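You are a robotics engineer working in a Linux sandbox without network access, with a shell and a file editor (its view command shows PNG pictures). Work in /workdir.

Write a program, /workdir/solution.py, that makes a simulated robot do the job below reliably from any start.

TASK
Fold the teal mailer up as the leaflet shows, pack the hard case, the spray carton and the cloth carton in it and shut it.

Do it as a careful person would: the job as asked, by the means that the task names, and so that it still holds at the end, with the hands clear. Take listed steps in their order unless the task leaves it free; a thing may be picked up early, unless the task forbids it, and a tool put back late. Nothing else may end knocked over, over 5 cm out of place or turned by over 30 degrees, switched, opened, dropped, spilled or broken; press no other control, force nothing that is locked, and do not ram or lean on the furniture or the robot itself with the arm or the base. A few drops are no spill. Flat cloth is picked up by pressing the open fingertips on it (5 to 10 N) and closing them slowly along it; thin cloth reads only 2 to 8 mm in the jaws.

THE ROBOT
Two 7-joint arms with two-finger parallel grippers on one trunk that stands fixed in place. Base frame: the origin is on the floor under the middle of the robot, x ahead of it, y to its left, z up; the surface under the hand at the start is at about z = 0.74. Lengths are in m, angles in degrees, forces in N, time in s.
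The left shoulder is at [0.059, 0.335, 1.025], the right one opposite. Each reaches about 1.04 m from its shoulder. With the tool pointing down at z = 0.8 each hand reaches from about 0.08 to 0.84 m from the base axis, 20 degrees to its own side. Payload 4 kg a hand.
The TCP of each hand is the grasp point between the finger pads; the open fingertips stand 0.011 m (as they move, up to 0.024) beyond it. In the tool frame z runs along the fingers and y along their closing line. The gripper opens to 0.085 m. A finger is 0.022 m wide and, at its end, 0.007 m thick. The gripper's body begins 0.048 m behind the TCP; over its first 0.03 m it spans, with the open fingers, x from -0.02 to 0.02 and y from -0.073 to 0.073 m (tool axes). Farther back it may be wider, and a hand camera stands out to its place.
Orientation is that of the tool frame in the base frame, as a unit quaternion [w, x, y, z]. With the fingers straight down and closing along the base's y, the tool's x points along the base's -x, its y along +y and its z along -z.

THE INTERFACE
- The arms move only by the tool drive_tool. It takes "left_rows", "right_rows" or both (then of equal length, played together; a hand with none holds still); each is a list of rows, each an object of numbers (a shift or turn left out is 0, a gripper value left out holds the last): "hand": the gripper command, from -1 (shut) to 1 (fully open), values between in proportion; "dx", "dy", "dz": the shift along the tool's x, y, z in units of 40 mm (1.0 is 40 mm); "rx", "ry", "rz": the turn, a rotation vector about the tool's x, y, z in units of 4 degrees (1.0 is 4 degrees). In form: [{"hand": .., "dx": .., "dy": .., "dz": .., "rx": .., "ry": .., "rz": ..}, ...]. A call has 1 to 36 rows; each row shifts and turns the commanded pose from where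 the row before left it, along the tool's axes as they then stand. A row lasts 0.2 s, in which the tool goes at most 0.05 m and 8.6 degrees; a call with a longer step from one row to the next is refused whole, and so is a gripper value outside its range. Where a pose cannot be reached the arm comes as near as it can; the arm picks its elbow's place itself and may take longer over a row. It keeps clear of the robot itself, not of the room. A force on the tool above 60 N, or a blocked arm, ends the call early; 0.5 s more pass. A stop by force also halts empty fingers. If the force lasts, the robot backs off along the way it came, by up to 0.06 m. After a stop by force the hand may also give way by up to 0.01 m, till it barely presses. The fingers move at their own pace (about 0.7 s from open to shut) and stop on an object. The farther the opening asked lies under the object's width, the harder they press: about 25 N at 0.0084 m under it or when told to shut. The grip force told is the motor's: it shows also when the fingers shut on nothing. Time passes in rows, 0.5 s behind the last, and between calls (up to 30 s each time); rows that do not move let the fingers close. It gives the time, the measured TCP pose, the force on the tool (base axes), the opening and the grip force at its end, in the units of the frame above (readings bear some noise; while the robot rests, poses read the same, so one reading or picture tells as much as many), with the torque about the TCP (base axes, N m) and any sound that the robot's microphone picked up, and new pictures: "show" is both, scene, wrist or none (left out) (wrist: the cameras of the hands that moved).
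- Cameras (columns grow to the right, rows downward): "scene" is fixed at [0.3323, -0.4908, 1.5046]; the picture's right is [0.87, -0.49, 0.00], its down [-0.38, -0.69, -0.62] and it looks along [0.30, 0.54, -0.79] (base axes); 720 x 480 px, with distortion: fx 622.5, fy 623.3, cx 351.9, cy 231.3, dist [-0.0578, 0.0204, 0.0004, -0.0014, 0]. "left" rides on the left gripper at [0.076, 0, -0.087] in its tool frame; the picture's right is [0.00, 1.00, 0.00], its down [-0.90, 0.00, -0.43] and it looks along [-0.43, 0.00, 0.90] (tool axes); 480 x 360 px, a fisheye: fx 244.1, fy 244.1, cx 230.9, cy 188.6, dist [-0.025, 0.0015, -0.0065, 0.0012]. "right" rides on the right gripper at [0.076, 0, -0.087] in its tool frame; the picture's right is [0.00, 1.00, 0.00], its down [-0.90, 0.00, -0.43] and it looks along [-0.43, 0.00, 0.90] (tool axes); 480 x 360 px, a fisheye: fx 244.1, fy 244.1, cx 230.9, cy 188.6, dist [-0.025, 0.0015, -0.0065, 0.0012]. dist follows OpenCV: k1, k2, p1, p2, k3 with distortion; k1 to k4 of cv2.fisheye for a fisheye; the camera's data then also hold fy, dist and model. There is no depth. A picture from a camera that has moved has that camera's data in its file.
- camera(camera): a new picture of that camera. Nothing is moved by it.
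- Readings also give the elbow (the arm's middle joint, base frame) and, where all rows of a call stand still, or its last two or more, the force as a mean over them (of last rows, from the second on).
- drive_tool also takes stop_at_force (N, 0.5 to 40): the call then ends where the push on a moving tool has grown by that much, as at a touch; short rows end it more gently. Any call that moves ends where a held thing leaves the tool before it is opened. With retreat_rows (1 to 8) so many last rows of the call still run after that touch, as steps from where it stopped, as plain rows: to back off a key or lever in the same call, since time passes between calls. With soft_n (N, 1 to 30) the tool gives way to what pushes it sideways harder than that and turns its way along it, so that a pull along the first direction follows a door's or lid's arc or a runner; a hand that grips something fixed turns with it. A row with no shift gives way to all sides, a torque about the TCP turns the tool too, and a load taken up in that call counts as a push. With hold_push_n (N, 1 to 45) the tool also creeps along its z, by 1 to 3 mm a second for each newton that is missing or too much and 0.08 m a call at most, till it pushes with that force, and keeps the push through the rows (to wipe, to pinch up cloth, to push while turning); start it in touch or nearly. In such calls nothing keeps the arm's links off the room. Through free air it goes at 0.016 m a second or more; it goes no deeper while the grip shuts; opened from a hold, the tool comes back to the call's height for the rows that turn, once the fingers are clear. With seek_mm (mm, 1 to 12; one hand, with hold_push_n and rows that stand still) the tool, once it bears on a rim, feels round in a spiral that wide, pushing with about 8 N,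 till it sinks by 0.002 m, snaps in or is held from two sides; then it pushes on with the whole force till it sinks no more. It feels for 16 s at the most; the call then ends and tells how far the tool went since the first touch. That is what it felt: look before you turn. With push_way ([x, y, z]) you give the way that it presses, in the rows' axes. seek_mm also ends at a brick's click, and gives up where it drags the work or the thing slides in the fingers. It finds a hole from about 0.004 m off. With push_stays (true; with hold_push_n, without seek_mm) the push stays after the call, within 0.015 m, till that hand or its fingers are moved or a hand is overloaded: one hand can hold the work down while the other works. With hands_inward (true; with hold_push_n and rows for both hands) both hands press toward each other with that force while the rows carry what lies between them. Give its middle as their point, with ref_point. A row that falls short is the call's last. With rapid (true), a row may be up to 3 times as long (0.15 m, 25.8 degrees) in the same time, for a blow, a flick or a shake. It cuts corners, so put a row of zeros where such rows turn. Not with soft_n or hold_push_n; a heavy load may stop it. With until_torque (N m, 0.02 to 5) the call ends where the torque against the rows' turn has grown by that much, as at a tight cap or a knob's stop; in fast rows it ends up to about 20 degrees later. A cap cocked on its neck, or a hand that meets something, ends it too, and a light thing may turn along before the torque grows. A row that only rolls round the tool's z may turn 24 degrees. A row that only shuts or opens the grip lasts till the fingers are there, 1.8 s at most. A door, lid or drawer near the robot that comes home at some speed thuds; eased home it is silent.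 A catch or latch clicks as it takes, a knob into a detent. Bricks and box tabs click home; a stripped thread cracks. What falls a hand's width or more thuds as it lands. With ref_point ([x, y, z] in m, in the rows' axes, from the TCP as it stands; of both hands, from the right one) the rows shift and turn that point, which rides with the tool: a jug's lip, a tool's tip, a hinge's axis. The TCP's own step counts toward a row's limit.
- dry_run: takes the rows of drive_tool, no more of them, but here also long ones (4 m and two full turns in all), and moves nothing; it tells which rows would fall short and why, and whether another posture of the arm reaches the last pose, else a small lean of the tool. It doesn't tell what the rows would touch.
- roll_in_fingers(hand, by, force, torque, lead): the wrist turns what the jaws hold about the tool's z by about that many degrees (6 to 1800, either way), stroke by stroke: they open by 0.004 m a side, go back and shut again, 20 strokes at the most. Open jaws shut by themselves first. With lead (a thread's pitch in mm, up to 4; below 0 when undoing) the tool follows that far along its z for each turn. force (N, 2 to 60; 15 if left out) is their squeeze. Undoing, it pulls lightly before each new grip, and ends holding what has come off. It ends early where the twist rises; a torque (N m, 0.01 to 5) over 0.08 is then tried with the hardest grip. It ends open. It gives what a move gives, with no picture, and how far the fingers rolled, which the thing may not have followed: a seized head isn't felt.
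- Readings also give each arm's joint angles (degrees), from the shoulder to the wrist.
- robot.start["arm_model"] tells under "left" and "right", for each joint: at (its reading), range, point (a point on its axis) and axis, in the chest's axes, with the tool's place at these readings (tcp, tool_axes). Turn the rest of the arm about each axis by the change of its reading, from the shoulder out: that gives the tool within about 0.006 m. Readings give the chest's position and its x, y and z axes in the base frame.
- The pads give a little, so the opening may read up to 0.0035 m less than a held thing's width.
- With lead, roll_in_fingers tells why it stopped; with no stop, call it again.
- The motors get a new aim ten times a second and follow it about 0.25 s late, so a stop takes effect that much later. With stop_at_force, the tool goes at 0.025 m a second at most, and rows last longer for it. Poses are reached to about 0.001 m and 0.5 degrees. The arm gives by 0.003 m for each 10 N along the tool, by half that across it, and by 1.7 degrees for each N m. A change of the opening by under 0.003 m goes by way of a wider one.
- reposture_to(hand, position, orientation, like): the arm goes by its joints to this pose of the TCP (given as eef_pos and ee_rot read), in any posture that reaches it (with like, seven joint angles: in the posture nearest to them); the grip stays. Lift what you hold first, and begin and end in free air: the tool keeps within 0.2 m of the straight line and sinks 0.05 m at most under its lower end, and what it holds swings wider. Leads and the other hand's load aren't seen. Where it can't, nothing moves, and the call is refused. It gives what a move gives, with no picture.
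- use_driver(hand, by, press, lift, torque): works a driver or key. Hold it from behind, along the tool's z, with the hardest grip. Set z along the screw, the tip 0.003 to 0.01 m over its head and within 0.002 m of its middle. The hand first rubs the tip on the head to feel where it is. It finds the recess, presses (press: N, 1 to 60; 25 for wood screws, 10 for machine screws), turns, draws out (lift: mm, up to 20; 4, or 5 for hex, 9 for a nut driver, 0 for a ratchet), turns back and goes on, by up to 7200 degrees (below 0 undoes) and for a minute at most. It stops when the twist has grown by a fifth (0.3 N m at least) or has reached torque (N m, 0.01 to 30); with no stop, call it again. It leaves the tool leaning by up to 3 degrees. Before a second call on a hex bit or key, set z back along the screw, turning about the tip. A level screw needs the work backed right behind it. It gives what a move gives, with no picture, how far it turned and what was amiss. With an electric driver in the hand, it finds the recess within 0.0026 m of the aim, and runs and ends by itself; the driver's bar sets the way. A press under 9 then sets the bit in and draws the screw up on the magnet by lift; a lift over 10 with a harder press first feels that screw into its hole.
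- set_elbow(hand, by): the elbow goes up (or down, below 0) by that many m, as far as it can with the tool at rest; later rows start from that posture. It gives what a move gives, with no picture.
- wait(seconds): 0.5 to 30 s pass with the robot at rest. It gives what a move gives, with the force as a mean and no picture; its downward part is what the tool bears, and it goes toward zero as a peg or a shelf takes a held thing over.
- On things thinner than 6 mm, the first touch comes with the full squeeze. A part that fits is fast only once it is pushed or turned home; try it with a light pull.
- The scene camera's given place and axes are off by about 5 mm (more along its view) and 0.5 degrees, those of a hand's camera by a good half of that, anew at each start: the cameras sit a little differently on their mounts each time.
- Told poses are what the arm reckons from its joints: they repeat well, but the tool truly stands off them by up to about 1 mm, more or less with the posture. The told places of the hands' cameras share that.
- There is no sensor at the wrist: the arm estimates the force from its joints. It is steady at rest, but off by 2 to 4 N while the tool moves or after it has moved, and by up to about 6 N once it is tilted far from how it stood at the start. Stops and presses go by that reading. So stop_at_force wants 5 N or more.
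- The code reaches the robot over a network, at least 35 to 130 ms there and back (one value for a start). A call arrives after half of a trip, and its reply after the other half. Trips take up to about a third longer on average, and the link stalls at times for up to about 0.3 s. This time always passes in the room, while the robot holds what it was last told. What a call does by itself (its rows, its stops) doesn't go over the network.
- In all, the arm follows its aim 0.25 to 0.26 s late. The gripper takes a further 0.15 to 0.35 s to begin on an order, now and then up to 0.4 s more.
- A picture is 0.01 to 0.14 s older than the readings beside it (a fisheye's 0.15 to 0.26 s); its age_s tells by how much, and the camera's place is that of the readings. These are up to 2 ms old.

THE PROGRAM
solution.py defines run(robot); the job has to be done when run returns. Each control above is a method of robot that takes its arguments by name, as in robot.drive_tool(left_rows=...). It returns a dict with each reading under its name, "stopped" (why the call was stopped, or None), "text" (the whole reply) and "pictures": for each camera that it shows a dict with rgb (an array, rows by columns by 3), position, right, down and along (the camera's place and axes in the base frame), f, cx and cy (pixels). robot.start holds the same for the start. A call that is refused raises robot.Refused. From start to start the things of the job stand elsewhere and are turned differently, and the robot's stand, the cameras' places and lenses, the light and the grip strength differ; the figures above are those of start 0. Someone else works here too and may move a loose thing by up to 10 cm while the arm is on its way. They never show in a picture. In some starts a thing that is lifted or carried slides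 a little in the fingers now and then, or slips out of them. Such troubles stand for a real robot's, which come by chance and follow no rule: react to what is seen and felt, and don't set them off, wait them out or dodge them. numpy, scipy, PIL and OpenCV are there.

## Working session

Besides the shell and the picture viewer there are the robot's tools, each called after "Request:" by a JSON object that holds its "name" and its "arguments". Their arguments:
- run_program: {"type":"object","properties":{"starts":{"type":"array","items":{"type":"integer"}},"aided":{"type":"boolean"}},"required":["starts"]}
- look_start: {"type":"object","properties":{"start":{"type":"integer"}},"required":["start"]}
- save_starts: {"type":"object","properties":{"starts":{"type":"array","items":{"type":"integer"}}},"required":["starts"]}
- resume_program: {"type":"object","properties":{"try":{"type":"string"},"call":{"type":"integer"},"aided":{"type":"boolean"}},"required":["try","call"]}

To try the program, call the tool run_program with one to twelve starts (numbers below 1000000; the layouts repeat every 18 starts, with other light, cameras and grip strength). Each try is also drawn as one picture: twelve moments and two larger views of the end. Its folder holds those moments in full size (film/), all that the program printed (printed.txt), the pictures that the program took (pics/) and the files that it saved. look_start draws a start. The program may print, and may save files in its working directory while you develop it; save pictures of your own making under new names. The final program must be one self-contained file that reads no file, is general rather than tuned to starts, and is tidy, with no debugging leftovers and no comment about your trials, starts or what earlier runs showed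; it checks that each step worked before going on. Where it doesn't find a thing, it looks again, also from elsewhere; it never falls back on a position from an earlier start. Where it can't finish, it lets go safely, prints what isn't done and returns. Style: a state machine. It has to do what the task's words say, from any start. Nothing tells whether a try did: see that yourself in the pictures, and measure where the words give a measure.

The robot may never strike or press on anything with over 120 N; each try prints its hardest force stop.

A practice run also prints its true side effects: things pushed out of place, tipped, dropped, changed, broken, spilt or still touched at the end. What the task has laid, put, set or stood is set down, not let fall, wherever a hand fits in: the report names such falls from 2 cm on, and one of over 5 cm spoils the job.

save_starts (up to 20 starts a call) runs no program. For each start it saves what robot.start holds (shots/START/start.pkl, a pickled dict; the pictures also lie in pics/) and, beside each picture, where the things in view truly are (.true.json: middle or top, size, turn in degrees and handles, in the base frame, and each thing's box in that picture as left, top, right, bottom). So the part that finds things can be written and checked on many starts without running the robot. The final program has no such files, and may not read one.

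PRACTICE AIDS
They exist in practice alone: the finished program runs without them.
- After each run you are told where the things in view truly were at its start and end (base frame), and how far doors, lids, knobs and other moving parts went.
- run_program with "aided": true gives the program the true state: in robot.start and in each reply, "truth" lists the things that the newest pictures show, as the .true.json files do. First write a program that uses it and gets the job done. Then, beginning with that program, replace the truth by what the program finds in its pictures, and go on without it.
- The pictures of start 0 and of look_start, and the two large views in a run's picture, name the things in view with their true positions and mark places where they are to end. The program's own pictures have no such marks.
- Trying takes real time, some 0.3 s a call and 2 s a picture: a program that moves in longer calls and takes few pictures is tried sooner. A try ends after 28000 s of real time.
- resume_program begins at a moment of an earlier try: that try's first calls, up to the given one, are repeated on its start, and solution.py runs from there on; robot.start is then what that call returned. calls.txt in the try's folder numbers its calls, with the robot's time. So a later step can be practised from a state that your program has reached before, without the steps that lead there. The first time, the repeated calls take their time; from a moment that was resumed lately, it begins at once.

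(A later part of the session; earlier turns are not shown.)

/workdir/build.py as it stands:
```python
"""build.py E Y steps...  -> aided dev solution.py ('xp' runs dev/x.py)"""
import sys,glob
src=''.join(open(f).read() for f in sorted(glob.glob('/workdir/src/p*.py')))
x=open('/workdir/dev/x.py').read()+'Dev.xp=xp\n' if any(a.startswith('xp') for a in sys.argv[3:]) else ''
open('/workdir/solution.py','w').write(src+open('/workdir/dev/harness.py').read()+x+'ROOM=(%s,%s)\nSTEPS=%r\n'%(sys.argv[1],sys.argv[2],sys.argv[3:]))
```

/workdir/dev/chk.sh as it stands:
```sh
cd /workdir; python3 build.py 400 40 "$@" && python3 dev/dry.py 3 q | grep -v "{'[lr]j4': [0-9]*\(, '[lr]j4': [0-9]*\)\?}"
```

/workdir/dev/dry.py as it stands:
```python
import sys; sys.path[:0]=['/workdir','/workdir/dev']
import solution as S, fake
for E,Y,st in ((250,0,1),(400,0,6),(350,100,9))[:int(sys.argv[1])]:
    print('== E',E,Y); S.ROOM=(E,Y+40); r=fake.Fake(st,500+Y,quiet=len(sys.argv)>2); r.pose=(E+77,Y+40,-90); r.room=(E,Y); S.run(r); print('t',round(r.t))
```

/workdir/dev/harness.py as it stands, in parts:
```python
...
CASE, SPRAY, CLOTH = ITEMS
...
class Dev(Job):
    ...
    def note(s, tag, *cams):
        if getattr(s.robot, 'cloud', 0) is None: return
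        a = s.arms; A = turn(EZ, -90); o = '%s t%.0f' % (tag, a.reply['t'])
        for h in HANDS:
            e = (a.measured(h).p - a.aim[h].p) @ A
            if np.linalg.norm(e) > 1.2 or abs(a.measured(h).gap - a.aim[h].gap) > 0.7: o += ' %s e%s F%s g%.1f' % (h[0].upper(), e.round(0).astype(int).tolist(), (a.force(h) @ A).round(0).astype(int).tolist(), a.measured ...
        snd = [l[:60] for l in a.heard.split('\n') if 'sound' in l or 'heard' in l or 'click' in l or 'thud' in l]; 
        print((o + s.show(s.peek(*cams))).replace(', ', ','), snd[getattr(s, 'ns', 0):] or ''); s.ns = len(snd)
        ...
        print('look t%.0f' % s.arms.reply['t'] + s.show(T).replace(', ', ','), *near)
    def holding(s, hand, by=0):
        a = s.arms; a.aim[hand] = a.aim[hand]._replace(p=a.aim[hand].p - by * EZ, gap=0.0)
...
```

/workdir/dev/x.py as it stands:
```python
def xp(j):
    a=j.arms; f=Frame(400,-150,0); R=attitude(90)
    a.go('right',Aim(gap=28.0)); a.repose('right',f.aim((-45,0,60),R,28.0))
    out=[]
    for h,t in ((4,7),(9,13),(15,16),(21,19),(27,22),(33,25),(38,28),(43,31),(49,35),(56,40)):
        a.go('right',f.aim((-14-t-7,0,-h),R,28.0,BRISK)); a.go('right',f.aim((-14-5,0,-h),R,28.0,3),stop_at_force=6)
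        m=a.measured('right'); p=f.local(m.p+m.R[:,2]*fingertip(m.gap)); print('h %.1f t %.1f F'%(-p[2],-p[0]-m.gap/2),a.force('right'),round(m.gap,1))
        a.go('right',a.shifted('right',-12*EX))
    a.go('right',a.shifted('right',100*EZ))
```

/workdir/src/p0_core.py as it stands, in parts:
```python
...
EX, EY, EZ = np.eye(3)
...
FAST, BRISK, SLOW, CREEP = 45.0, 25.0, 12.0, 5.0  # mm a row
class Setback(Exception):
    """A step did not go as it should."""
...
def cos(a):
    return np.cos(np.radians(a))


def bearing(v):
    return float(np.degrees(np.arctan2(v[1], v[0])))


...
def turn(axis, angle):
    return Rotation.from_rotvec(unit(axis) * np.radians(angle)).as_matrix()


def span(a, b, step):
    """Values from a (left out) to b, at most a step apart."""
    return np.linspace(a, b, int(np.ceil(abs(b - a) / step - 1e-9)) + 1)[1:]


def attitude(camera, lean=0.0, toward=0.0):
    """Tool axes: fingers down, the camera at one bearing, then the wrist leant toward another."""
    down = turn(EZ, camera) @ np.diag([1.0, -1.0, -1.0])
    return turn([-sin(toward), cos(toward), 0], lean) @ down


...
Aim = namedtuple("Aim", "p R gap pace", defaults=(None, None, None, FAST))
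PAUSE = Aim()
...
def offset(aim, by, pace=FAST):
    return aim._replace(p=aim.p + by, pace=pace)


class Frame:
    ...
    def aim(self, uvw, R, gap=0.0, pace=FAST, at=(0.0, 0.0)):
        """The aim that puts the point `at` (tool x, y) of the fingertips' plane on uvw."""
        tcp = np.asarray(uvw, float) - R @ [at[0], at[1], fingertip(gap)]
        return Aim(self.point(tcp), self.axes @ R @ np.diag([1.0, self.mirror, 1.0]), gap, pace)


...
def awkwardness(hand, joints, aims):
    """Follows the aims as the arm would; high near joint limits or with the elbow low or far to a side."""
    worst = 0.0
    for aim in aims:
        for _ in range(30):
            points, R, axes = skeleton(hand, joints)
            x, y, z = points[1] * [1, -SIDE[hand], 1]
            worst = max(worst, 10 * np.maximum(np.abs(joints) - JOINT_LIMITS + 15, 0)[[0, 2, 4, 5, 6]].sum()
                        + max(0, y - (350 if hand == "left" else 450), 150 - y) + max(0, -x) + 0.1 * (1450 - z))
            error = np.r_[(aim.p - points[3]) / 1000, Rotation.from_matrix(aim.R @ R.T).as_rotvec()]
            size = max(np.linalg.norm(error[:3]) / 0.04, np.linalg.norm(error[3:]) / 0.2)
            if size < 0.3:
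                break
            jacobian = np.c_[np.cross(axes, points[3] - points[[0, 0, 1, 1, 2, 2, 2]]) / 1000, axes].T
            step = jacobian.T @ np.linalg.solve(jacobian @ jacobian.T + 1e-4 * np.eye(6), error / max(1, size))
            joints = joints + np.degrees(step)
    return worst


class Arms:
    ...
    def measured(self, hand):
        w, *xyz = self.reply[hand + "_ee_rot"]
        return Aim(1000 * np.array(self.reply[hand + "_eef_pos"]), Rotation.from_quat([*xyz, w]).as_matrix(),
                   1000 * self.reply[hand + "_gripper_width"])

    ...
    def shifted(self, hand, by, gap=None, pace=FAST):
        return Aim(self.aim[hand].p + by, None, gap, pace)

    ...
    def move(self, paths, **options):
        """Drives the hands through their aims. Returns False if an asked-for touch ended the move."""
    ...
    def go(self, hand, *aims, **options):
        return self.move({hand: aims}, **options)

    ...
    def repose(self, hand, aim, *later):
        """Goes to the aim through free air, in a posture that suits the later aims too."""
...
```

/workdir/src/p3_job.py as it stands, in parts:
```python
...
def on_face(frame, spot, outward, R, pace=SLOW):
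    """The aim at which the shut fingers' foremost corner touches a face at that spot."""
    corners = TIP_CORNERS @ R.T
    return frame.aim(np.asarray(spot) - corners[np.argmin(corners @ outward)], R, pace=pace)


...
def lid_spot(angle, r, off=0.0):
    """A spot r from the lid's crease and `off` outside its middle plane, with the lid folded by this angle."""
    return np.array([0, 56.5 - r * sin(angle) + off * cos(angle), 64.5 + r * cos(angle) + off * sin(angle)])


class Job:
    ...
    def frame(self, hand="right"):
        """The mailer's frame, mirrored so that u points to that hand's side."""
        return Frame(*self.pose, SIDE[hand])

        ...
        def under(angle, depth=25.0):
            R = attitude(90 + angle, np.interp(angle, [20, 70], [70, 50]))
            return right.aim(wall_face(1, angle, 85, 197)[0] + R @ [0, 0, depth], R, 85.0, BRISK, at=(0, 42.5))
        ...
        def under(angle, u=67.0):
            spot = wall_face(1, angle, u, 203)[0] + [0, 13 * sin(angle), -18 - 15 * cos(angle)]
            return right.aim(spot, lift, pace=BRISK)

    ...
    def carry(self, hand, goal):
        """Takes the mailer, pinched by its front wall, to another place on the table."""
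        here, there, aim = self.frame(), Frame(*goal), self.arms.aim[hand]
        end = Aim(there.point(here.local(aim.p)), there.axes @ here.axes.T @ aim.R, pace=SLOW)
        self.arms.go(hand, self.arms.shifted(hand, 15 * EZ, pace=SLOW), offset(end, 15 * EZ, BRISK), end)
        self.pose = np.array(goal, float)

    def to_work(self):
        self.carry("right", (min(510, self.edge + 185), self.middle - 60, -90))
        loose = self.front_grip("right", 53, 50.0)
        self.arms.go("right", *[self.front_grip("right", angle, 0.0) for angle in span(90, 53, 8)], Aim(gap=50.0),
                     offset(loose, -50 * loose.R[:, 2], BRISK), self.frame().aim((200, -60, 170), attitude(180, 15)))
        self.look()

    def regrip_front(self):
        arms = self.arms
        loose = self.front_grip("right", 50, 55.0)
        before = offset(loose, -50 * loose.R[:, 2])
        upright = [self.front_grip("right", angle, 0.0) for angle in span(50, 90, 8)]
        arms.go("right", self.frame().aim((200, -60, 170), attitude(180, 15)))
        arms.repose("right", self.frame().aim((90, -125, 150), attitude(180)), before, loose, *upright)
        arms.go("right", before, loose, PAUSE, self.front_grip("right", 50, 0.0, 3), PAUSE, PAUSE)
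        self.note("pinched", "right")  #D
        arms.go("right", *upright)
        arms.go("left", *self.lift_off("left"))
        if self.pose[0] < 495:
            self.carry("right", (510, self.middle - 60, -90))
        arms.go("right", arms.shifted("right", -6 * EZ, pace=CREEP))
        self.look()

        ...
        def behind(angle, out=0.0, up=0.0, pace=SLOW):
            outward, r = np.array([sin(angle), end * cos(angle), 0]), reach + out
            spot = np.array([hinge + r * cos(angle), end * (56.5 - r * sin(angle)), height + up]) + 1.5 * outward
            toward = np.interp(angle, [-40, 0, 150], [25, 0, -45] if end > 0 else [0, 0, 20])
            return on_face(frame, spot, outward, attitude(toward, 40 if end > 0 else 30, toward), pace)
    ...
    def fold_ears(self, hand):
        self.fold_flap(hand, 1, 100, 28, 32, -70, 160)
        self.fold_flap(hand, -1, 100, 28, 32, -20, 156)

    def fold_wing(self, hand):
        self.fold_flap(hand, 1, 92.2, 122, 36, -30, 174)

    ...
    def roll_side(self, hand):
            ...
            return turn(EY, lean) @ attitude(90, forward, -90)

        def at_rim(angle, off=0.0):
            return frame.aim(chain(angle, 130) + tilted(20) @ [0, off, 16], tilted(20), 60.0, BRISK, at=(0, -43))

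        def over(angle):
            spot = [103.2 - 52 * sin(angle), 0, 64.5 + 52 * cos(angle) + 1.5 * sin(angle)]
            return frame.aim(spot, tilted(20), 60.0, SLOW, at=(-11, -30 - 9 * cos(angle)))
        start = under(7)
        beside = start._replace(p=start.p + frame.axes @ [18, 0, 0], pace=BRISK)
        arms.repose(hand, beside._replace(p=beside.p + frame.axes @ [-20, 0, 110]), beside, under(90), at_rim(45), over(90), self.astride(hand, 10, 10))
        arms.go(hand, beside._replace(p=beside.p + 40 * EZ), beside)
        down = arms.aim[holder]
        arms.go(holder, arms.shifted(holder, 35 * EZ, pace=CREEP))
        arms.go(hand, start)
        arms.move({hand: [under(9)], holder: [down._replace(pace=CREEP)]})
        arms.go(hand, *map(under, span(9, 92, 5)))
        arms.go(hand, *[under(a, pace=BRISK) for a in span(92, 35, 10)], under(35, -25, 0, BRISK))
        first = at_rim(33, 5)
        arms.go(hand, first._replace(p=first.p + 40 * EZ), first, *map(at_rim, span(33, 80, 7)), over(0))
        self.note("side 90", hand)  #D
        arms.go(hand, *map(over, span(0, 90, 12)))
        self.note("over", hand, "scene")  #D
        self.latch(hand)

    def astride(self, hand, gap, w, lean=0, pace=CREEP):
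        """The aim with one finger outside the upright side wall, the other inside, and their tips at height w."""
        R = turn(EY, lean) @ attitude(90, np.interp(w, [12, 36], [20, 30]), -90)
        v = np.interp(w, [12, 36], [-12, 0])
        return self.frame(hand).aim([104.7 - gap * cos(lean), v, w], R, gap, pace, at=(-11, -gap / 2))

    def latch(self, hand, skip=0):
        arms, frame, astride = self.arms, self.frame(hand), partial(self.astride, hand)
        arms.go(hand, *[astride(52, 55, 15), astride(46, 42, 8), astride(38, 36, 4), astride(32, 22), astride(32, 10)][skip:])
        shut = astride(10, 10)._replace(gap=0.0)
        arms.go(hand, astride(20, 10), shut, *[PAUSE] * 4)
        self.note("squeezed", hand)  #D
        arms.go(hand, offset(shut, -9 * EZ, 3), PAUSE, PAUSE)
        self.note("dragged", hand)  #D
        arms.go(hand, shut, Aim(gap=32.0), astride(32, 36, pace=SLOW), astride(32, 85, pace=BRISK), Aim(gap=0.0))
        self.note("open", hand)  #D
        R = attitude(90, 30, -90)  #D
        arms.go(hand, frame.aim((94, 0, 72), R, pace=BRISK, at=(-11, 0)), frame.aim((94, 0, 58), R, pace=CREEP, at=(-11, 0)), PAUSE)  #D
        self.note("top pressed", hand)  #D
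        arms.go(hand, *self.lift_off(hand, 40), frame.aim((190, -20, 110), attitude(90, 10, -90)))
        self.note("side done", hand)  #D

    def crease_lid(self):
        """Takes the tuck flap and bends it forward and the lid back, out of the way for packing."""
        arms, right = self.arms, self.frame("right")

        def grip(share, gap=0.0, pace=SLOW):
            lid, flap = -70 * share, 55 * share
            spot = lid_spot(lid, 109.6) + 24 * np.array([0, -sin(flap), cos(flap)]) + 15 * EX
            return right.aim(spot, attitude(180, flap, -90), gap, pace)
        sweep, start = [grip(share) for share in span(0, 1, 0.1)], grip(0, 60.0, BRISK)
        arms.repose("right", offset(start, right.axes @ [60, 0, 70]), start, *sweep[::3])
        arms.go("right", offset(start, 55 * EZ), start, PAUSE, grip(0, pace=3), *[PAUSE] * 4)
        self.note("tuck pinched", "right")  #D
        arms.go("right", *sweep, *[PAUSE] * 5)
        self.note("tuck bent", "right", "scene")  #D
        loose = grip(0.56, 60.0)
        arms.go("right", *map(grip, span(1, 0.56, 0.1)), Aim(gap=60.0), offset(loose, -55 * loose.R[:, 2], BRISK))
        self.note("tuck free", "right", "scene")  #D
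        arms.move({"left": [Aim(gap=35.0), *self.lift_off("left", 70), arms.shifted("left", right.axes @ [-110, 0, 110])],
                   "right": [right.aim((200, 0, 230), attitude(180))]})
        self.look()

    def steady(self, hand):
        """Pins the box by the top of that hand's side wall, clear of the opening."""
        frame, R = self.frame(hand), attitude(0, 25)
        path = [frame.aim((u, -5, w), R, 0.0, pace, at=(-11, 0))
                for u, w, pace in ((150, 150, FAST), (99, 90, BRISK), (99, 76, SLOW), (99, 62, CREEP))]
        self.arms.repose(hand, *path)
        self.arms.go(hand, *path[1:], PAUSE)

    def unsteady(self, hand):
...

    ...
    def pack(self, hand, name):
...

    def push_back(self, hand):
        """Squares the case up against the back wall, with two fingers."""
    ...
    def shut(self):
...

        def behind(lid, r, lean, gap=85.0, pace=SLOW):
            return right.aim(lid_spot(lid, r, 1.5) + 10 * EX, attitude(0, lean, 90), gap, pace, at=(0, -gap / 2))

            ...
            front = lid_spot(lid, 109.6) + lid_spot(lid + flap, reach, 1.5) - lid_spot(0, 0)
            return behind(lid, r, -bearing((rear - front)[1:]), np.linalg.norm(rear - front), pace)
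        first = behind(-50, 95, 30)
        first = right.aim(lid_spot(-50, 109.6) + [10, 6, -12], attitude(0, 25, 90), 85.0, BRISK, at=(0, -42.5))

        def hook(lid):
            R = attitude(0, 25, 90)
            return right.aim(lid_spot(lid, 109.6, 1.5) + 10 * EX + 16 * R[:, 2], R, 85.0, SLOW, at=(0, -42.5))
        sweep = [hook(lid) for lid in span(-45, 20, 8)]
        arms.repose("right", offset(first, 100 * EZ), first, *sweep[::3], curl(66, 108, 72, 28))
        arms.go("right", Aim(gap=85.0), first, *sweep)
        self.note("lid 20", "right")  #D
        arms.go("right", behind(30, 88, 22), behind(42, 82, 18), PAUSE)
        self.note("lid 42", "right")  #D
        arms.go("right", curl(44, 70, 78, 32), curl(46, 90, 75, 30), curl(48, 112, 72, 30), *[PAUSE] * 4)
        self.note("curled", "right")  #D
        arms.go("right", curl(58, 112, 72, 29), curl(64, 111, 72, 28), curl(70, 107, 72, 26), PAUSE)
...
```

```bash
cd /workdir && python3 - <<'E'
s=open('src/p3_job.py').read()
s=s.replace('''+ 15 * EX
            return right.aim(spot, attitude(180, flap, -90), gap, pace)''','''+ 22 * EX
            return right.aim(spot, turn(EX, flap) @ attitude(180, 14), gap, pace)''')
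a=s.index('        def behind(lid, r, lean'); b=s.index('        sweep = [hook(lid)')
s=s[:a]+'''        def behind(lid, r, lean, gap=85.0, pace=SLOW, beyond=0.0):
            R = turn(EX, -lean) @ attitude(0, 14)
            return right.aim(lid_spot(lid, r, 1.5) + 15 * EX + beyond * R[:, 2], R, gap, pace, at=(11, -gap / 2))

        def curl(lid, flap, r, reach, pace=CREEP):
            rear = lid_spot(lid, r, 1.5)
            front = lid_spot(lid, 109.6) + lid_spot(lid + flap, reach, 1.5) - lid_spot(0, 0)
            return behind(lid, r, -bearing((rear - front)[1:]), np.linalg.norm(rear - front), pace)

        def hook(lid):
            return behind(lid, 109.6, 18, beyond=16)
        first = offset(hook(-45), right.axes @ [0, 10, 0], BRISK)
'''+s[b:]
s=s.replace("min(510, self.edge + 185)","min(485, self.edge + 185)").replace("self.pose[0] < 495","self.pose[0] < 470").replace('self.carry("right", (510,','self.carry("right", (485,')
open('src/p3_job.py','w').write(s)
E
cat > dev/steps.sh <<'E'
S1='unfurl raise_back raise_front to_work set_back regrip_front fold_ears("left") roll_side("left")'
S2='fold_wing("left") hand_over fold_ears("right") roll_side("right") fold_wing("right") crease_lid'
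S3='pack("left",CASE) steady("right") push_back("left") unsteady("left") unsteady("right") pack("right",SPRAY) pack("right",CLOTH) steady("left") shut unsteady("left")'
E
. dev/steps.sh; sh dev/chk.sh $S1 $S2 $S3 | cut -c1-120
```

```text
== E 250 0
 13 t 49.4 raise_front      L448  r    l sw 14 j7 -91 r sw -2 j7 -71 {'rmast': 11}
 21 t 69.8 set_back         L416  lr   l sw  7 j7 -96 r sw  2 j7 117 {'leaf': 18}
 52 t186.4 latch            L569  l    l sw -5 j7  80 r sw 50 j7  11 {'hh': 16}
 53 t188.0 latch            L572  l    l sw-10 j7  71 r sw 50 j7  11 {'hh': 21}
 54 t189.8 latch            L574  l    l sw 10 j7 133 r sw 50 j7  11 {'hh': 21}
 59 t214.2 hand_over        L514  l    l sw  7 j7 -97 r sw 50 j7  11 {'hh': 15}
 87 t318.0 crease_lid       L589  r    l sw  7 j7 -97 r sw -3 j7  80 {'hh': 17}
 88 t321.0 crease_lid       L592  r    l sw  7 j7 -97 r sw -7 j7  80 {'hh': 21}
116 t396.4 steady           L604  l    l sw  3 j7 -70 r sw 12 j7 -67 {'hh': 2}
117 t399.4 shut             L674  r    l sw  3 j7 -70 r sw 11 j7-118 {'hh': 1}
t 429
== E 400 0
 51 t182.6 latch            L569  l    l sw -5 j7  80 r sw 49 j7  11 {'hh': 16}
 52 t184.2 latch            L572  l    l sw-10 j7  71 r sw 49 j7  11 {'hh': 21}
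 53 t186.0 latch            L574  l    l sw 10 j7 133 r sw 49 j7  11 {'hh': 21}
 58 t210.4 hand_over        L514  l    l sw  7 j7 -97 r sw 49 j7  11 {'hh': 15}
 86 t314.2 crease_lid       L589  r    l sw  7 j7 -97 r sw -3 j7  80 {'hh': 17}
 87 t317.2 crease_lid       L592  r    l sw  7 j7 -97 r sw -7 j7  80 {'hh': 21}
115 t394.2 steady           L604  l    l sw  3 j7 -70 r sw 11 j7 -65 {'hh': 2}
116 t397.2 shut             L674  r    l sw  3 j7 -70 r sw  9 j7-118 {'hh': 1}
t 426
== E 350 100
 51 t182.8 latch            L569  l    l sw-15 j7 110 r sw 52 j7   2 {'hh': 16}
 52 t184.4 latch            L572  l    l sw-20 j7 110 r sw 52 j7   2 {'hh': 21}
 53 t186.2 latch            L574  l    l sw  9 j7 151 r sw 52 j7   2 {'hh': 21}
 58 t210.6 hand_over        L514  l    l sw  0 j7 -65 r sw 52 j7   2 {'hh': 15}
 74 t270.2 roll_side        L551  r    l sw  0 j7 -65 r sw -9 j7 119 {'rj5': 7}
 75 t273.0 latch            L563  r    l sw  0 j7 -65 r sw-11 j7 126 {'rj5': 3}
 76 t275.2 latch            L565  r    l sw  0 j7 -65 r sw-11 j7 127 {'rj5': 3}
 77 t276.8 latch            L567  r    l sw  0 j7 -65 r sw-11 j7 126 {'rj5': 3}
 78 t279.2 latch            L569  r    l sw  0 j7 -65 r sw-18 j7 121 {'rj5': 3}
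 79 t280.8 latch            L572  r    l sw  0 j7 -65 r sw-19 j7 120 {'rj5': 5}
 80 t282.6 latch            L574  r    l sw  0 j7 -65 r sw -4 j7 148 {'rj5': -5}
 81 t287.6 fold_flap        L496  rpr  l sw  0 j7 -65 r sw  0 j7 -74 {'rj5': -5}
 86 t314.4 crease_lid       L589  r    l sw  0 j7 -65 r sw 22 j7 -58 {'hh': 17}
 87 t317.4 crease_lid       L592  r    l sw  0 j7 -65 r sw 26 j7   8 {'hh': 21}
115 t393.2 steady           L604  l    l sw  7 j7 -64 r sw 10 j7 -67 {'hh': 2}
116 t398.2 shut             L674  rpr  l sw  7 j7 -64 r sw  0 j7  19 {'rj6': 1, 'hh': 2}
117 t403.4 shut             L675  r    l sw  7 j7 -64 r sw-159 j7-2119 {'rj2': -621, 'rj4': -2518}
118 t404.8 shut             L677  r    l sw  7 j7 -64 r sw-159 j7-2119 {'rj4': -2460}
119 t407.8 shut             L679  r    l sw  7 j7 -64 r sw-173 j7-2114 {'rj4': -2450}
120 t410.2 shut             L681  r    l sw  7 j7 -64 r sw176 j7-2115 {'rj4': -2428}
121 t414.0 shut             L683  r    l sw  7 j7 -64 r sw-161 j7-2119 {'rj4': -2439}
122 t425.4 shut             L686  r    l sw  7 j7 -64 r sw-159 j7-2122 {'rj4': -2443}
123 t427.4 unsteady         L607  l    l sw  0 j7 -79 r sw-159 j7-2122 {'rj4': -2443}
t 427
```

```bash
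cd /workdir && python3 build.py 400 40 look 'holding("right",6)' 'latch("left",4)' 'fold_wing("left")' hand_over 'park("right",SPRAY,470,-400,0)' 'fold_ears("right")' 'roll_side("right")' 'fold_wing("right")' crease_lid
```

```text
(no output)
```

Request:
{"name": "resume_program", "arguments": {"try": "032_start6", "call": 83, "aided": true}}

```text
start 6: the program ran to its end; ended at 365 s after 75 calls; force stops 0; side effects: mo box front is still touched; mo box right dust is still touched; picture: runs/034_start6/film.png
truly, at the start (base frame, m): teal mailer middle [0.55, -0.012, 0.741], turned -74.0 degrees; hard case middle [0.498, 0.383, 0.757], turned 43.0 degrees; teal mailer inside top [0.554, -0.01, 0.743], turned -74.0 degrees; spray carton middle [0.504, -0.275, 0.751], turned 76.0 degrees; cloth carton middle [0.727, -0.183, 0.749], turned -158.0 degrees; teal mailer left inner wall middle [0.492, 0.184, 0.741], turned to 0.0 degrees (shut 90.0, open 0.0); teal mailer left wall top middle [0.502, 0.151, 0.741], turned to 0.0 degrees (shut 90.0, open 0.0); teal mailer left back ear middle [0.598, 0.133, 0.741], turned to 0.0 degrees (shut 90.0, open 0.0); teal mailer left outer wall middle [0.512, 0.118, 0.741], turned to -0.0 degrees (shut 90.0, open 0.0); teal mailer left lid wing middle [0.685, 0.148, 0.741], turned to 0.0 degrees (shut 90.0, open 0.0); teal mailer right front ear middle [0.502, -0.156, 0.741], turned to -0.0 degrees (shut 90.0, open 0.0); teal mailer right wall top middle [0.598, -0.175, 0.741], turned to 0.0 degrees (shut 90.0, open 0.0); teal mailer right outer wall middle [0.588, -0.141, 0.741], turned to -0.0 degrees (shut 90.0, open 0.0); teal mailer right inner wall middle [0.608, -0.207, 0.741],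 turned to 0.0 degrees (shut 90.0, open 0.0); teal mailer front wall middle [0.466, -0.036, 0.741], turned to 0.0 degrees (shut 90.0, open 0.0); teal mailer left front ear middle [0.431, 0.084, 0.741], turned to -0.0 degrees (shut 90.0, open 0.0)
truly, at the end (base frame, m): teal mailer middle [0.482, -0.028, 0.742], turned -107.0 degrees; hard case middle [0.498, 0.383, 0.757], turned 43.0 degrees; teal mailer inside top [0.486, -0.03, 0.743], turned -107.0 degrees; cloth carton middle [0.727, -0.183, 0.749], turned -158.0 degrees; teal mailer right lid wing middle [0.544, -0.168, 0.836], turned to -3.4 degrees (shut 90.0, open 0.0); teal mailer left front ear middle [0.481, 0.078, 0.771], turned to 86.6 degrees (shut 90.0, open 0.0); teal mailer front wall middle [0.428, -0.012, 0.773], turned to 90.9 degrees (shut 90.0, open 0.0); teal mailer left inner wall middle [0.519, 0.095, 0.809], turned to 63.6 degrees (shut 90.0, open 0.0); teal mailer left outer wall middle [0.519, 0.094, 0.762], turned to 40.5 degrees (shut 90.0, open 0.0); teal mailer left back ear middle [0.54, 0.059, 0.771], turned to 89.9 degrees (shut 90.0, open 0.0); teal mailer left wall top middle [0.526, 0.117, 0.786], turned to 36.2 degrees (shut 90.0, open 0.0); teal mailer back wall middle [0.535, -0.044, 0.773], turned to 92.4 degrees (shut 90.0, open 0.0); teal mailer tuck flap middle [0.64, -0.076, 0.885], turned to 0.7 degrees (shut 90.0, open 0.0); teal mailer lid middle [0.576, -0.057, 0.836], turned to -56.8 degrees (shut 90.0, open 0.0); teal mailer right inner wall middle [0.446, -0.148, 0.81], turned to 67.8 degrees (shut 90.0, open 0.0); teal mailer right back ear middle [0.482, -0.133, 0.771], turned to 88.7 degrees (shut 90.0, open 0.0)
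truly, parts that move: teal mailer left inner wall turns from 90 (shut) to 0 (open) degrees: 0 at the start, -0.3 to 112.6 on the way, 63.6 at the end; teal mailer left wall top turns from 90 (shut) to 0 (open) degrees: 0 at the start, -0.5 to 68.7 on the way, 36.2 at the end; teal mailer left back ear turns from 90 (shut) to 0 (open) degrees: 0 at the start, -76.8 to 155.9 on the way, 89.9 at the end; teal mailer left outer wall turns from 90 (shut) to 0 (open) degrees: -0 at the start, -10.2 to 90.4 on the way, 40.5 at the end; teal mailer left lid wing turns from 90 (shut) to 0 (open) degrees: 0 at the start, 0 to 148.7 on the way, 65.8 at the end; teal mailer right front ear turns from 90 (shut) to 0 (open) degrees: -0 at the start, -1.2 to 150.7 on the way, 87.4 at the end; teal mailer right wall top turns from 90 (shut) to 0 (open) degrees: 0 at the start, 0 to 65.2 on the way, 31.8 at the end; teal mailer right outer wall turns from 90 (shut) to 0 (open) degrees: -0 at the start, -0.3 to 90.4 on the way, 44.1 at the end
look t208 M [516,-29,741] -91 0 BW82 FW89 LBE89 LFE89 LIW92 LLW7 LOW89 LWT69
squeezed t211 L e[0,1,0] F[4,-3,1] g9.2 R e[0,0,6] F[0,-1,12] g2.7 M [515,-29,742] -91 0 LIW113 
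dragged t213 L e[0,1,9] F[2,-8,16] g9.2 R e[0,0,6] F[-1,0,11] g2.7 M [515,-29,741] -91 0  
open t217 L e[-1,0,1] F[0,-2,0] g0.0 R e[0,0,6] F[0,0,12] g2.7 M [516,-29,741] -91 0 LFE86 LIW65 LOW50 LWT38 
top pressed t218 L e[3,1,9] F[0,-3,15] g0.0 R e[0,0,6] F[-1,0,11] g2.7 M [516,-29,741] -91 0 LBE97 LIW79 LOW42 LWT43 
side done t221 R e[0,0,6] F[0,-1,12] g2.7 M [516,-29,741] -91 0 LBE90 LIW64 LWT38 
flap held t243 R e[0,0,6] F[-1,-1,11] g3.2 M [516,-30,742] -91 0 BW80 LLW147 
flap free t248 R e[0,0,6] F[0,0,12] g2.7 M [516,-29,742] -91 1 BW76 LLW60 L-2 RBE-37 
look t256 M [518,-29,742] -90 1 
gripped spray carton t264 L e[0,2,6] F[0,-1,11] g3.2 R e[0,0,0] F[-1,1,1] g27.9  
lowered spray carton t270 L e[0,2,6] F[-1,-2,9] g2.7 R e[0,0,2] F[-1,0,7] g27.9 M [519,-29,742] -90 1  
flap held t287 L e[0,3,5] F[-1,1,10] g2.7 M [520,-28,741] -90 0 RBE146 RLW5 
flap free t291 L e[0,3,5] F[-1,1,10] g2.7 M [520,-29,742] -91 0  
flap held t302 L e[0,3,5] F[-1,-1,8] g3.2 M [520,-29,742] -91 0 RBE102 RFE150 
flap free t306 L e[1,3,5] F[-1,-2,8] g3.2 M [520,-30,742] -91 0  
side 90 t330 L e[1,1,4] F[2,0,8] g2.7 M [518,-30,741] -91 0 RBE89 RFE89 RIW4 ROW87 RWT5 
over t333 L e[1,1,4] F[0,0,8] g2.7 M [518,-30,741] -91 0 RBE99 RIW27 ROW90 RWT65 
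squeezed t338 L e[1,1,4] F[0,-1,8] g2.7 R e[-3,5,6] F[-4,6,8] g19.5 M [517,-30,741] -91 0 LOW40 RBE90 RIW120 RWT48 
dragged t340 L e[1,1,4] F[0,-2,8] g2.7 R e[-1,5,13] F[0,1,24] g16.4 M [517,-30,741] -91 0 LOW38 RIW118 RWT54 
open t344 L e[1,2,4] F[-3,-1,7] g3.2 M [519,-30,742] -91 0 RBE84 RFE87 RIW71 RWT33 
top pressed t346 L e[1,2,4] F[0,1,7] g3.2 R e[-6,0,12] F[-6,-4,23] g0.0 M [519,-30,741] -91 0 LOW40 RBE96 RIW84 ROW49 RWT34 
side done t348 L e[1,2,3] F[-2,-1,9] g3.2 M [518,-30,742] -91 0 RIW68 ROW44 RWT32 
SETBACK fold_wing("right") stopped in row 26 (right hand): the arm was blocked; the commanded pose is now the measured one
setback t365 L e[-13,-15,3] F[-5,-5,8] g7.6 M [482,-28,741] -107 0 BW92 FW91 L-57 RLW-3
```

```bash
cd /workdir && cat > dev/x.py <<'E'
def xp(j):
    arms=j.arms; frame=j.frame('left'); hand='left'
    def ast(gap, w, f=33, v=8): return frame.aim([104.7 - gap, v, w], attitude(90, f, -90), gap, CREEP, at=(-11, -gap / 2))
    def n(t): j.note(t+' ff%.0f g%.1f'%(arms.reply['left_finger_force'],arms.measured(hand).gap),hand)
    arms.go(hand, ast(32,16),PAUSE); n('deep')
    arms.go(hand, ast(20,16), ast(10,16)._replace(gap=0.0),*[PAUSE]*3); n('shut')
    arms.go(hand, Aim(gap=11.0)); n('eased')
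    for w in (12,8,4,0):
        arms.go(hand, ast(10,w)._replace(gap=11.0),PAUSE,PAUSE); n('w%d'%w)
    arms.go(hand, Aim(gap=0.0),PAUSE); n('shut')
    arms.go(hand, ast(10,16)._replace(gap=0.0), Aim(gap=30.0), arms.shifted(hand, 70 * EZ, pace=SLOW)); n('free')
E
python3 build.py 400 40 look 'holding("right",6)' xp
```

```text
(no output)
```

Request:
{"name": "resume_program", "arguments": {"try": "032_start6", "call": 83, "aided": true}}

```text
start 6: the program ran to its end; ended at 225 s after 20 calls; force stops 0; side effects: mo box front is still touched; mo box left inner is still touched; picture: runs/035_start6/film.png
truly, at the start (base frame, m): teal mailer middle [0.55, -0.012, 0.741], turned -74.0 degrees; hard case middle [0.498, 0.383, 0.757], turned 43.0 degrees; teal mailer inside top [0.554, -0.01, 0.743], turned -74.0 degrees; spray carton middle [0.504, -0.275, 0.751], turned 76.0 degrees; cloth carton middle [0.727, -0.183, 0.749], turned -158.0 degrees; teal mailer left inner wall middle [0.492, 0.184, 0.741], turned to 0.0 degrees (shut 90.0, open 0.0); teal mailer left wall top middle [0.502, 0.151, 0.741], turned to 0.0 degrees (shut 90.0, open 0.0); teal mailer left back ear middle [0.598, 0.133, 0.741], turned to 0.0 degrees (shut 90.0, open 0.0); teal mailer left outer wall middle [0.512, 0.118, 0.741], turned to -0.0 degrees (shut 90.0, open 0.0); teal mailer left lid wing middle [0.685, 0.148, 0.741], turned to 0.0 degrees (shut 90.0, open 0.0); teal mailer right front ear middle [0.502, -0.156, 0.741], turned to -0.0 degrees (shut 90.0, open 0.0); teal mailer right wall top middle [0.598, -0.175, 0.741], turned to 0.0 degrees (shut 90.0, open 0.0); teal mailer right outer wall middle [0.588, -0.141, 0.741], turned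 to -0.0 degrees (shut 90.0, open 0.0); teal mailer right inner wall middle [0.608, -0.207, 0.741], turned to 0.0 degrees (shut 90.0, open 0.0); teal mailer front wall middle [0.466, -0.036, 0.741], turned to 0.0 degrees (shut 90.0, open 0.0); teal mailer left front ear middle [0.431, 0.084, 0.741], turned to -0.0 degrees (shut 90.0, open 0.0)
truly, at the end (base frame, m): teal mailer middle [0.516, -0.026, 0.742], turned -90.0 degrees; hard case middle [0.498, 0.383, 0.757], turned 43.0 degrees; teal mailer inside top [0.52, -0.026, 0.743], turned -90.0 degrees; spray carton middle [0.508, -0.313, 0.751], turned 75.0 degrees; cloth carton middle [0.727, -0.183, 0.749], turned -158.0 degrees; teal mailer left inner wall middle [0.516, 0.074, 0.807], turned to 70.9 degrees (shut 90.0, open 0.0); teal mailer left wall top middle [0.517, 0.106, 0.801], turned to 41.4 degrees (shut 90.0, open 0.0); teal mailer front wall middle [0.459, -0.026, 0.773], turned to 89.0 degrees (shut 90.0, open 0.0); teal mailer left back ear middle [0.552, 0.075, 0.775], turned to 87.8 degrees (shut 90.0, open 0.0); teal mailer left outer wall middle [0.516, 0.092, 0.77], turned to 62.4 degrees (shut 90.0, open 0.0); teal mailer left lid wing middle [0.586, 0.089, 0.859], turned to 6.7 degrees (shut 90.0, open 0.0); teal mailer left front ear middle [0.484, 0.075, 0.772], turned to 87.0 degrees (shut 90.0, open 0.0); teal mailer right front ear middle [0.457, -0.151, 0.772], turned to -1.0 degrees (shut 90.0, open 0.0); teal mailer right outer wall middle [0.515, -0.161, 0.742], turned to 0.8 degrees (shut 90.0, open 0.0); teal mailer lid middle [0.588, -0.027, 0.858], turned to -0.6 degrees (shut 90.0, open 0.0); teal mailer back wall middle [0.576, -0.026, 0.773], turned to 82.8 degrees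 (shut 90.0, open 0.0)
truly, parts that move: teal mailer left inner wall turns from 90 (shut) to 0 (open) degrees: 0 at the start, 0 to 115.3 on the way, 70.9 at the end; teal mailer left wall top turns from 90 (shut) to 0 (open) degrees: 0 at the start, 0 to 70.3 on the way, 41.4 at the end; teal mailer left back ear turns from 90 (shut) to 0 (open) degrees: 0 at the start, 0 to 89.8 on the way, 87.8 at the end; teal mailer left outer wall turns from 90 (shut) to 0 (open) degrees: -0 at the start, -0 to 90.2 on the way, 62.4 at the end; teal mailer left lid wing turns from 90 (shut) to 0 (open) degrees: 0 at the start, 0 to 6.7 on the way, 6.7 at the end; teal mailer right front ear turns from 90 (shut) to 0 (open) degrees: -0 at the start, -1 to -0 on the way, -1 at the end; teal mailer right wall top turns from 90 (shut) to 0 (open) degrees: 0 at the start, 0 to 0.1 on the way, 0.1 at the end; teal mailer right outer wall turns from 90 (shut) to 0 (open) degrees: -0 at the start, -0 to 0.8 on the way, 0.8 at the end
look t208 M [516,-29,741] -91 0 BW82 FW89 LBE89 LFE89 LIW92 LLW7 LOW89 LWT69
deep ff1 g32.3 t210 R e[0,0,6] F[0,-1,12] g2.7 M [516,-29,741] -91 0 LWT63 
shut ff34 g9.2 t212 L e[0,1,0] F[3,-2,1] g9.2 R e[0,0,6] F[-1,-1,12] g2.7 M [516,-29,742] -91 0 LIW114 LWT66 
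eased ff1 g11.1 t213 L e[-1,2,1] F[2,-1,0] g11.1 R e[0,0,6] F[-1,-1,12] g2.7 M [516,-29,741] -91 0  
w12 ff0 g11.1 t215 L e[0,1,0] F[2,-2,0] g11.1 R e[0,0,6] F[-1,-1,12] g2.7 M [516,-29,741] -91 0 LWT64 
w8 ff0 g11.1 t216 R e[0,0,6] F[-1,-1,12] g2.7 M [516,-29,741] -91 0 LOW90 
w4 ff0 g11.1 t218 L e[0,1,3] F[0,-3,6] g11.1 R e[0,0,6] F[-1,0,12] g2.7 M [516,-29,741] -91 0 LIW110 LWT68 
w0 ff0 g11.1 t219 L e[0,1,6] F[-1,-4,13] g11.1 R e[0,0,6] F[-1,0,12] g2.7 M [516,-29,741] -91 0  
shut ff34 g9.2 t220 L e[0,1,7] F[-1,0,13] g9.2 R e[0,0,6] F[-2,0,10] g2.7 M [516,-29,741] -91 0 LWT70 
free ff0 g30.0 t224 R e[-3,0,6] F[-5,1,11] g3.2 M [516,-26,742] -90 0 LBE88 LFE87 LIW71 LOW62 LWT41
```

```bash
cd /workdir && python3 - <<'E'
s=open('src/p3_job.py').read()
a=s.index('    def astride('); b=s.index('    def crease_lid')
s=s[:a]+'''    def astride(self, hand, gap, w, lean=0, pace=CREEP):
        """The aim with one finger outside the upright side wall, the other inside, and their tips at height w."""
        R = turn(EY, lean) @ attitude(90, 33, -90)
        return self.frame(hand).aim([104.7 - gap * cos(lean), 3, w], R, gap, pace, at=(-11, -gap / 2))

    def latch(self, hand):
        """Squeezes the inner wall home, and seats its tabs with the palm."""
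        arms, frame, astride = self.arms, self.frame(hand), partial(self.astride, hand)
        arms.go(hand, astride(52, 55, 15), astride(46, 42, 8), astride(38, 36, 4), astride(32, 22), astride(32, 10))
        self.note("astride", hand)  #D
        home = astride(10, 10)
        arms.go(hand, astride(20, 10), home._replace(gap=4.0), *[PAUSE] * 4)
        self.note("squeezed", hand)  #D
        arms.go(hand, Aim(gap=11.0), arms.shifted(hand, -11 * EZ, pace=3), PAUSE, Aim(gap=4.0), PAUSE)
        self.note("pressed", hand)  #D
        arms.go(hand, home, Aim(gap=32.0), astride(32, 36, pace=SLOW), astride(32, 95, pace=BRISK),
                frame.aim((190, -20, 110), attitude(90, 25, -90)))
        self.note("side done", hand)  #D

'''+s[b:]
s=s.replace('''    def fold_wing(self''','''    def square_back(self, hand):
        """Nudges the back wall forward till its folded ear rests on the floor."""
        frame, R = self.frame(hand), attitude(20, 35, 20)
        path = [on_face(frame, (u, v, 130), EY, R, pace)
                for u, v, pace in ((200, 105, FAST), (122, 105, BRISK), (122, 70, SLOW), (122, 49, CREEP))]
        self.arms.go(hand, *path, PAUSE, PAUSE)
        self.note("nudged", hand)  #D
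        self.arms.go(hand, path[2], offset(path[2], frame.axes @ [90, 0, 0]))
        self.note("free", hand)  #D

    def fold_wing(self''')
s=s.replace("span(9, 92, 5)","span(9, 88, 5)").replace("span(92, 35, 10)","span(88, 35, 10)")
open('src/p3_job.py','w').write(s)
s=open('dev/harness.py').read()
s=s.replace("    def holding(","""    def clicks(s, n):
        if getattr(s.robot, 'cloud', 0) is not None and s.arms.heard.count('click') < n: raise Setback('no click')
    def holding(""")
open('dev/harness.py','w').write(s)
E
python3 build.py 400 40 look 'holding("right",6)' 'square_back("left")' 'roll_side("left")' 'clicks(2)' 'fold_wing("left")' hand_over 'park("right",SPRAY,470,-400,0)' 'fold_ears("right")' 'square_back("right")' 'roll_side("right")' 'clicks(4)' 'fold_wing("right")' crease_lid
```

```text
(no output)
```

Request:
{"name": "resume_program", "arguments": {"try": "032_start6", "call": 70, "aided": true}}

```text
start 6: the program ran to its end; ended at 204 s after 15 calls; force stops 0; side effects: mo box front is still touched; picture: runs/036_start6/film.png
truly, at the start (base frame, m): teal mailer middle [0.55, -0.012, 0.741], turned -74.0 degrees; hard case middle [0.498, 0.383, 0.757], turned 43.0 degrees; teal mailer inside top [0.554, -0.01, 0.743], turned -74.0 degrees; spray carton middle [0.504, -0.275, 0.751], turned 76.0 degrees; cloth carton middle [0.727, -0.183, 0.749], turned -158.0 degrees; teal mailer left inner wall middle [0.492, 0.184, 0.741], turned to 0.0 degrees (shut 90.0, open 0.0); teal mailer left wall top middle [0.502, 0.151, 0.741], turned to 0.0 degrees (shut 90.0, open 0.0); teal mailer left back ear middle [0.598, 0.133, 0.741], turned to 0.0 degrees (shut 90.0, open 0.0); teal mailer left outer wall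 middle [0.512, 0.118, 0.741], turned to -0.0 degrees (shut 90.0, open 0.0); teal mailer left lid wing middle [0.685, 0.148, 0.741], turned to 0.0 degrees (shut 90.0, open 0.0); teal mailer right front ear middle [0.502, -0.156, 0.741], turned to -0.0 degrees (shut 90.0, open 0.0); teal mailer right wall top middle [0.598, -0.175, 0.741], turned to 0.0 degrees (shut 90.0, open 0.0); teal mailer right outer wall middle [0.588, -0.141, 0.741], turned to -0.0 degrees (shut 90.0, open 0.0); teal mailer right inner wall middle [0.608, -0.207, 0.741], turned to 0.0 degrees (shut 90.0, open 0.0); teal mailer front wall middle [0.466, -0.036, 0.741], turned to 0.0 degrees (shut 90.0, open 0.0); teal mailer left front ear middle [0.431, 0.084, 0.741], turned to -0.0 degrees (shut 90.0, open 0.0)
truly, at the end (base frame, m): teal mailer middle [0.515, -0.03, 0.742], turned -91.0 degrees; hard case middle [0.498, 0.383, 0.757], turned 43.0 degrees; teal mailer inside top [0.519, -0.03, 0.743], turned -91.0 degrees; spray carton middle [0.508, -0.313, 0.751], turned 74.0 degrees; cloth carton middle [0.727, -0.183, 0.749], turned -158.0 degrees; teal mailer front wall middle [0.458, -0.029, 0.773], turned to 88.9 degrees (shut 90.0, open 0.0); teal mailer right front ear middle [0.456, -0.154, 0.772], turned to -1.0 degrees (shut 90.0, open 0.0); teal mailer left inner wall middle [0.518, 0.153, 0.803], turned to 1.3 degrees (shut 90.0, open 0.0); teal mailer left wall top middle [0.518, 0.126, 0.782], turned to 1.3 degrees (shut 90.0, open 0.0); teal mailer right outer wall middle [0.514, -0.165, 0.742], turned to 0.6 degrees (shut 90.0, open 0.0); teal mailer back wall middle [0.577, -0.031, 0.773], turned to 81.5 degrees (shut 90.0, open 0.0); teal mailer right wall top middle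 [0.513, -0.2, 0.742], turned to 0.1 degrees (shut 90.0, open 0.0); teal mailer left outer wall middle [0.517, 0.098, 0.761], turned to 36.9 degrees (shut 90.0, open 0.0); teal mailer right back ear middle [0.59, -0.151, 0.769], turned to -38.7 degrees (shut 90.0, open 0.0); teal mailer lid middle [0.59, -0.031, 0.858], turned to -0.8 degrees (shut 90.0, open 0.0); teal mailer left lid wing middle [0.589, 0.084, 0.859], turned to 6.8 degrees (shut 90.0, open 0.0)
truly, parts that move: teal mailer left inner wall turns from 90 (shut) to 0 (open) degrees: 0 at the start, -0.3 to 6.4 on the way, 1.3 at the end; teal mailer left wall top turns from 90 (shut) to 0 (open) degrees: 0 at the start, -0.5 to 7.1 on the way, 1.3 at the end; teal mailer left back ear turns from 90 (shut) to 0 (open) degrees: 0 at the start, -76.8 to 155.9 on the way, 90.2 at the end; teal mailer left outer wall turns from 90 (shut) to 0 (open) degrees: -0 at the start, -10.2 to 81.6 on the way, 36.9 at the end; teal mailer left lid wing turns from 90 (shut) to 0 (open) degrees: 0 at the start, 0 to 6.8 on the way, 6.8 at the end; teal mailer right front ear turns from 90 (shut) to 0 (open) degrees: -0 at the start, -1.2 to 0.2 on the way, -1 at the end; teal mailer right wall top turns from 90 (shut) to 0 (open) degrees: 0 at the start, 0 to 0.1 on the way, 0.1 at the end; teal mailer right outer wall turns from 90 (shut) to 0 (open) degrees: -0 at the start, -0.2 to 2.6 on the way, 0.6 at the end
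look t178 M [515,-28,741] -91 0 BW86 FW90
nudged t183 R e[0,0,6] F[-1,1,12] g3.2 M [516,-28,741] -91 0 BW92 LBE90 LFE85 RBE-44 
free t184 L e[0,0,1] F[1,-2,2] g0.0 R e[0,0,6] F[0,1,12] g3.2 M [516,-28,741] -91 0  
SETBACK roll_side("left") stopped in row 4 (left hand): the arm was blocked (upper arm on something outside); the commanded pose is now the measured one
setback t203 R e[2,0,6] F[-1,-1,2] g2.7 M [515,-30,742] -91 0 BW82 LLW7 LOW37 RBE-39
```

```bash
cd /workdir && python3 - <<'E'
s=open('src/p3_job.py').read()
a=s.index('        start = under(7)'); b=s.index('    def astride(')
s=s[:a]+'''        start, first = under(7), at_rim(33, 5)
        beside = offset(start, frame.axes @ [18, 0, 0], BRISK)
        up = [under(angle) for angle in span(9, 88, 5)]
        back = [*[under(angle, pace=BRISK) for angle in span(88, 35, 10)], under(35, -25, 0, BRISK)]
        roll = [offset(first, 40 * EZ, BRISK), first, *map(at_rim, span(33, 80, 7)), *map(over, [0, *span(0, 90, 12)])]
        arms.repose(hand, offset(beside, frame.axes @ [-20, 0, 110]), beside, *up[::-5][::-1], *back[::3], *roll[::4],
                    self.astride(hand, 10, 10))
        arms.go(hand, offset(beside, 40 * EZ, BRISK), beside)
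        self.note("beside", hand, holder)  #D
        down = arms.aim[holder]
        arms.go(holder, arms.shifted(holder, 35 * EZ, pace=CREEP))
        arms.go(hand, start)
        self.note("lifted", hand, holder)  #D
        arms.move({hand: [under(9)], holder: [down._replace(pace=CREEP)]})
        self.note("down", hand, holder)  #D
        for k in range(0, len(up), 3):  #D
            arms.go(hand, *up[k:k + 3]); self.note("up", holder)  #D
        arms.go(hand, *back)
        self.note("back", hand, holder)  #D
        arms.go(hand, *roll)
        self.note("over", hand, holder)  #D
        self.latch(hand)

'''+s[b:]
s=s.replace("y - (350 if hand == \"left\" else 450)","y - (330 if hand == \"left\" else 450)")
open('src/p3_job.py','w').write(s)
E
grep -n "" runs/036_start6/calls.txt | tail -15 | tr '\n' ';'
python3 build.py 400 40 look 'holding("right",6)' 'square_back("left")' 'roll_side("left")' 'clicks(2)' 'fold_wing("left")' hand_over 'park("right",SPRAY,470,-400,0)' 'fold_ears("right")' 'square_back("right")' 'roll_side("right")' 'clicks(4)' 'fold_wing("right")' crease_lid
```

```text
71:71 178.6 s camera;72:72 178.7 s camera;73:73 182.9 s drive_tool;74:74 183.0 s camera;75:75 184.4 s drive_tool;76:76 184.6 s camera;77:77 187.2 s drive_tool;78:78 188.9 s drive_tool;79:79 190.9 s drive_tool;80:80 191.9 s drive_tool;81:81 193.9 s drive_tool;82:82 198.7 s drive_tool;83:83 201.5 s drive_tool;84:84 203.3 s drive_tool;85:85 203.4 s camera;
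```

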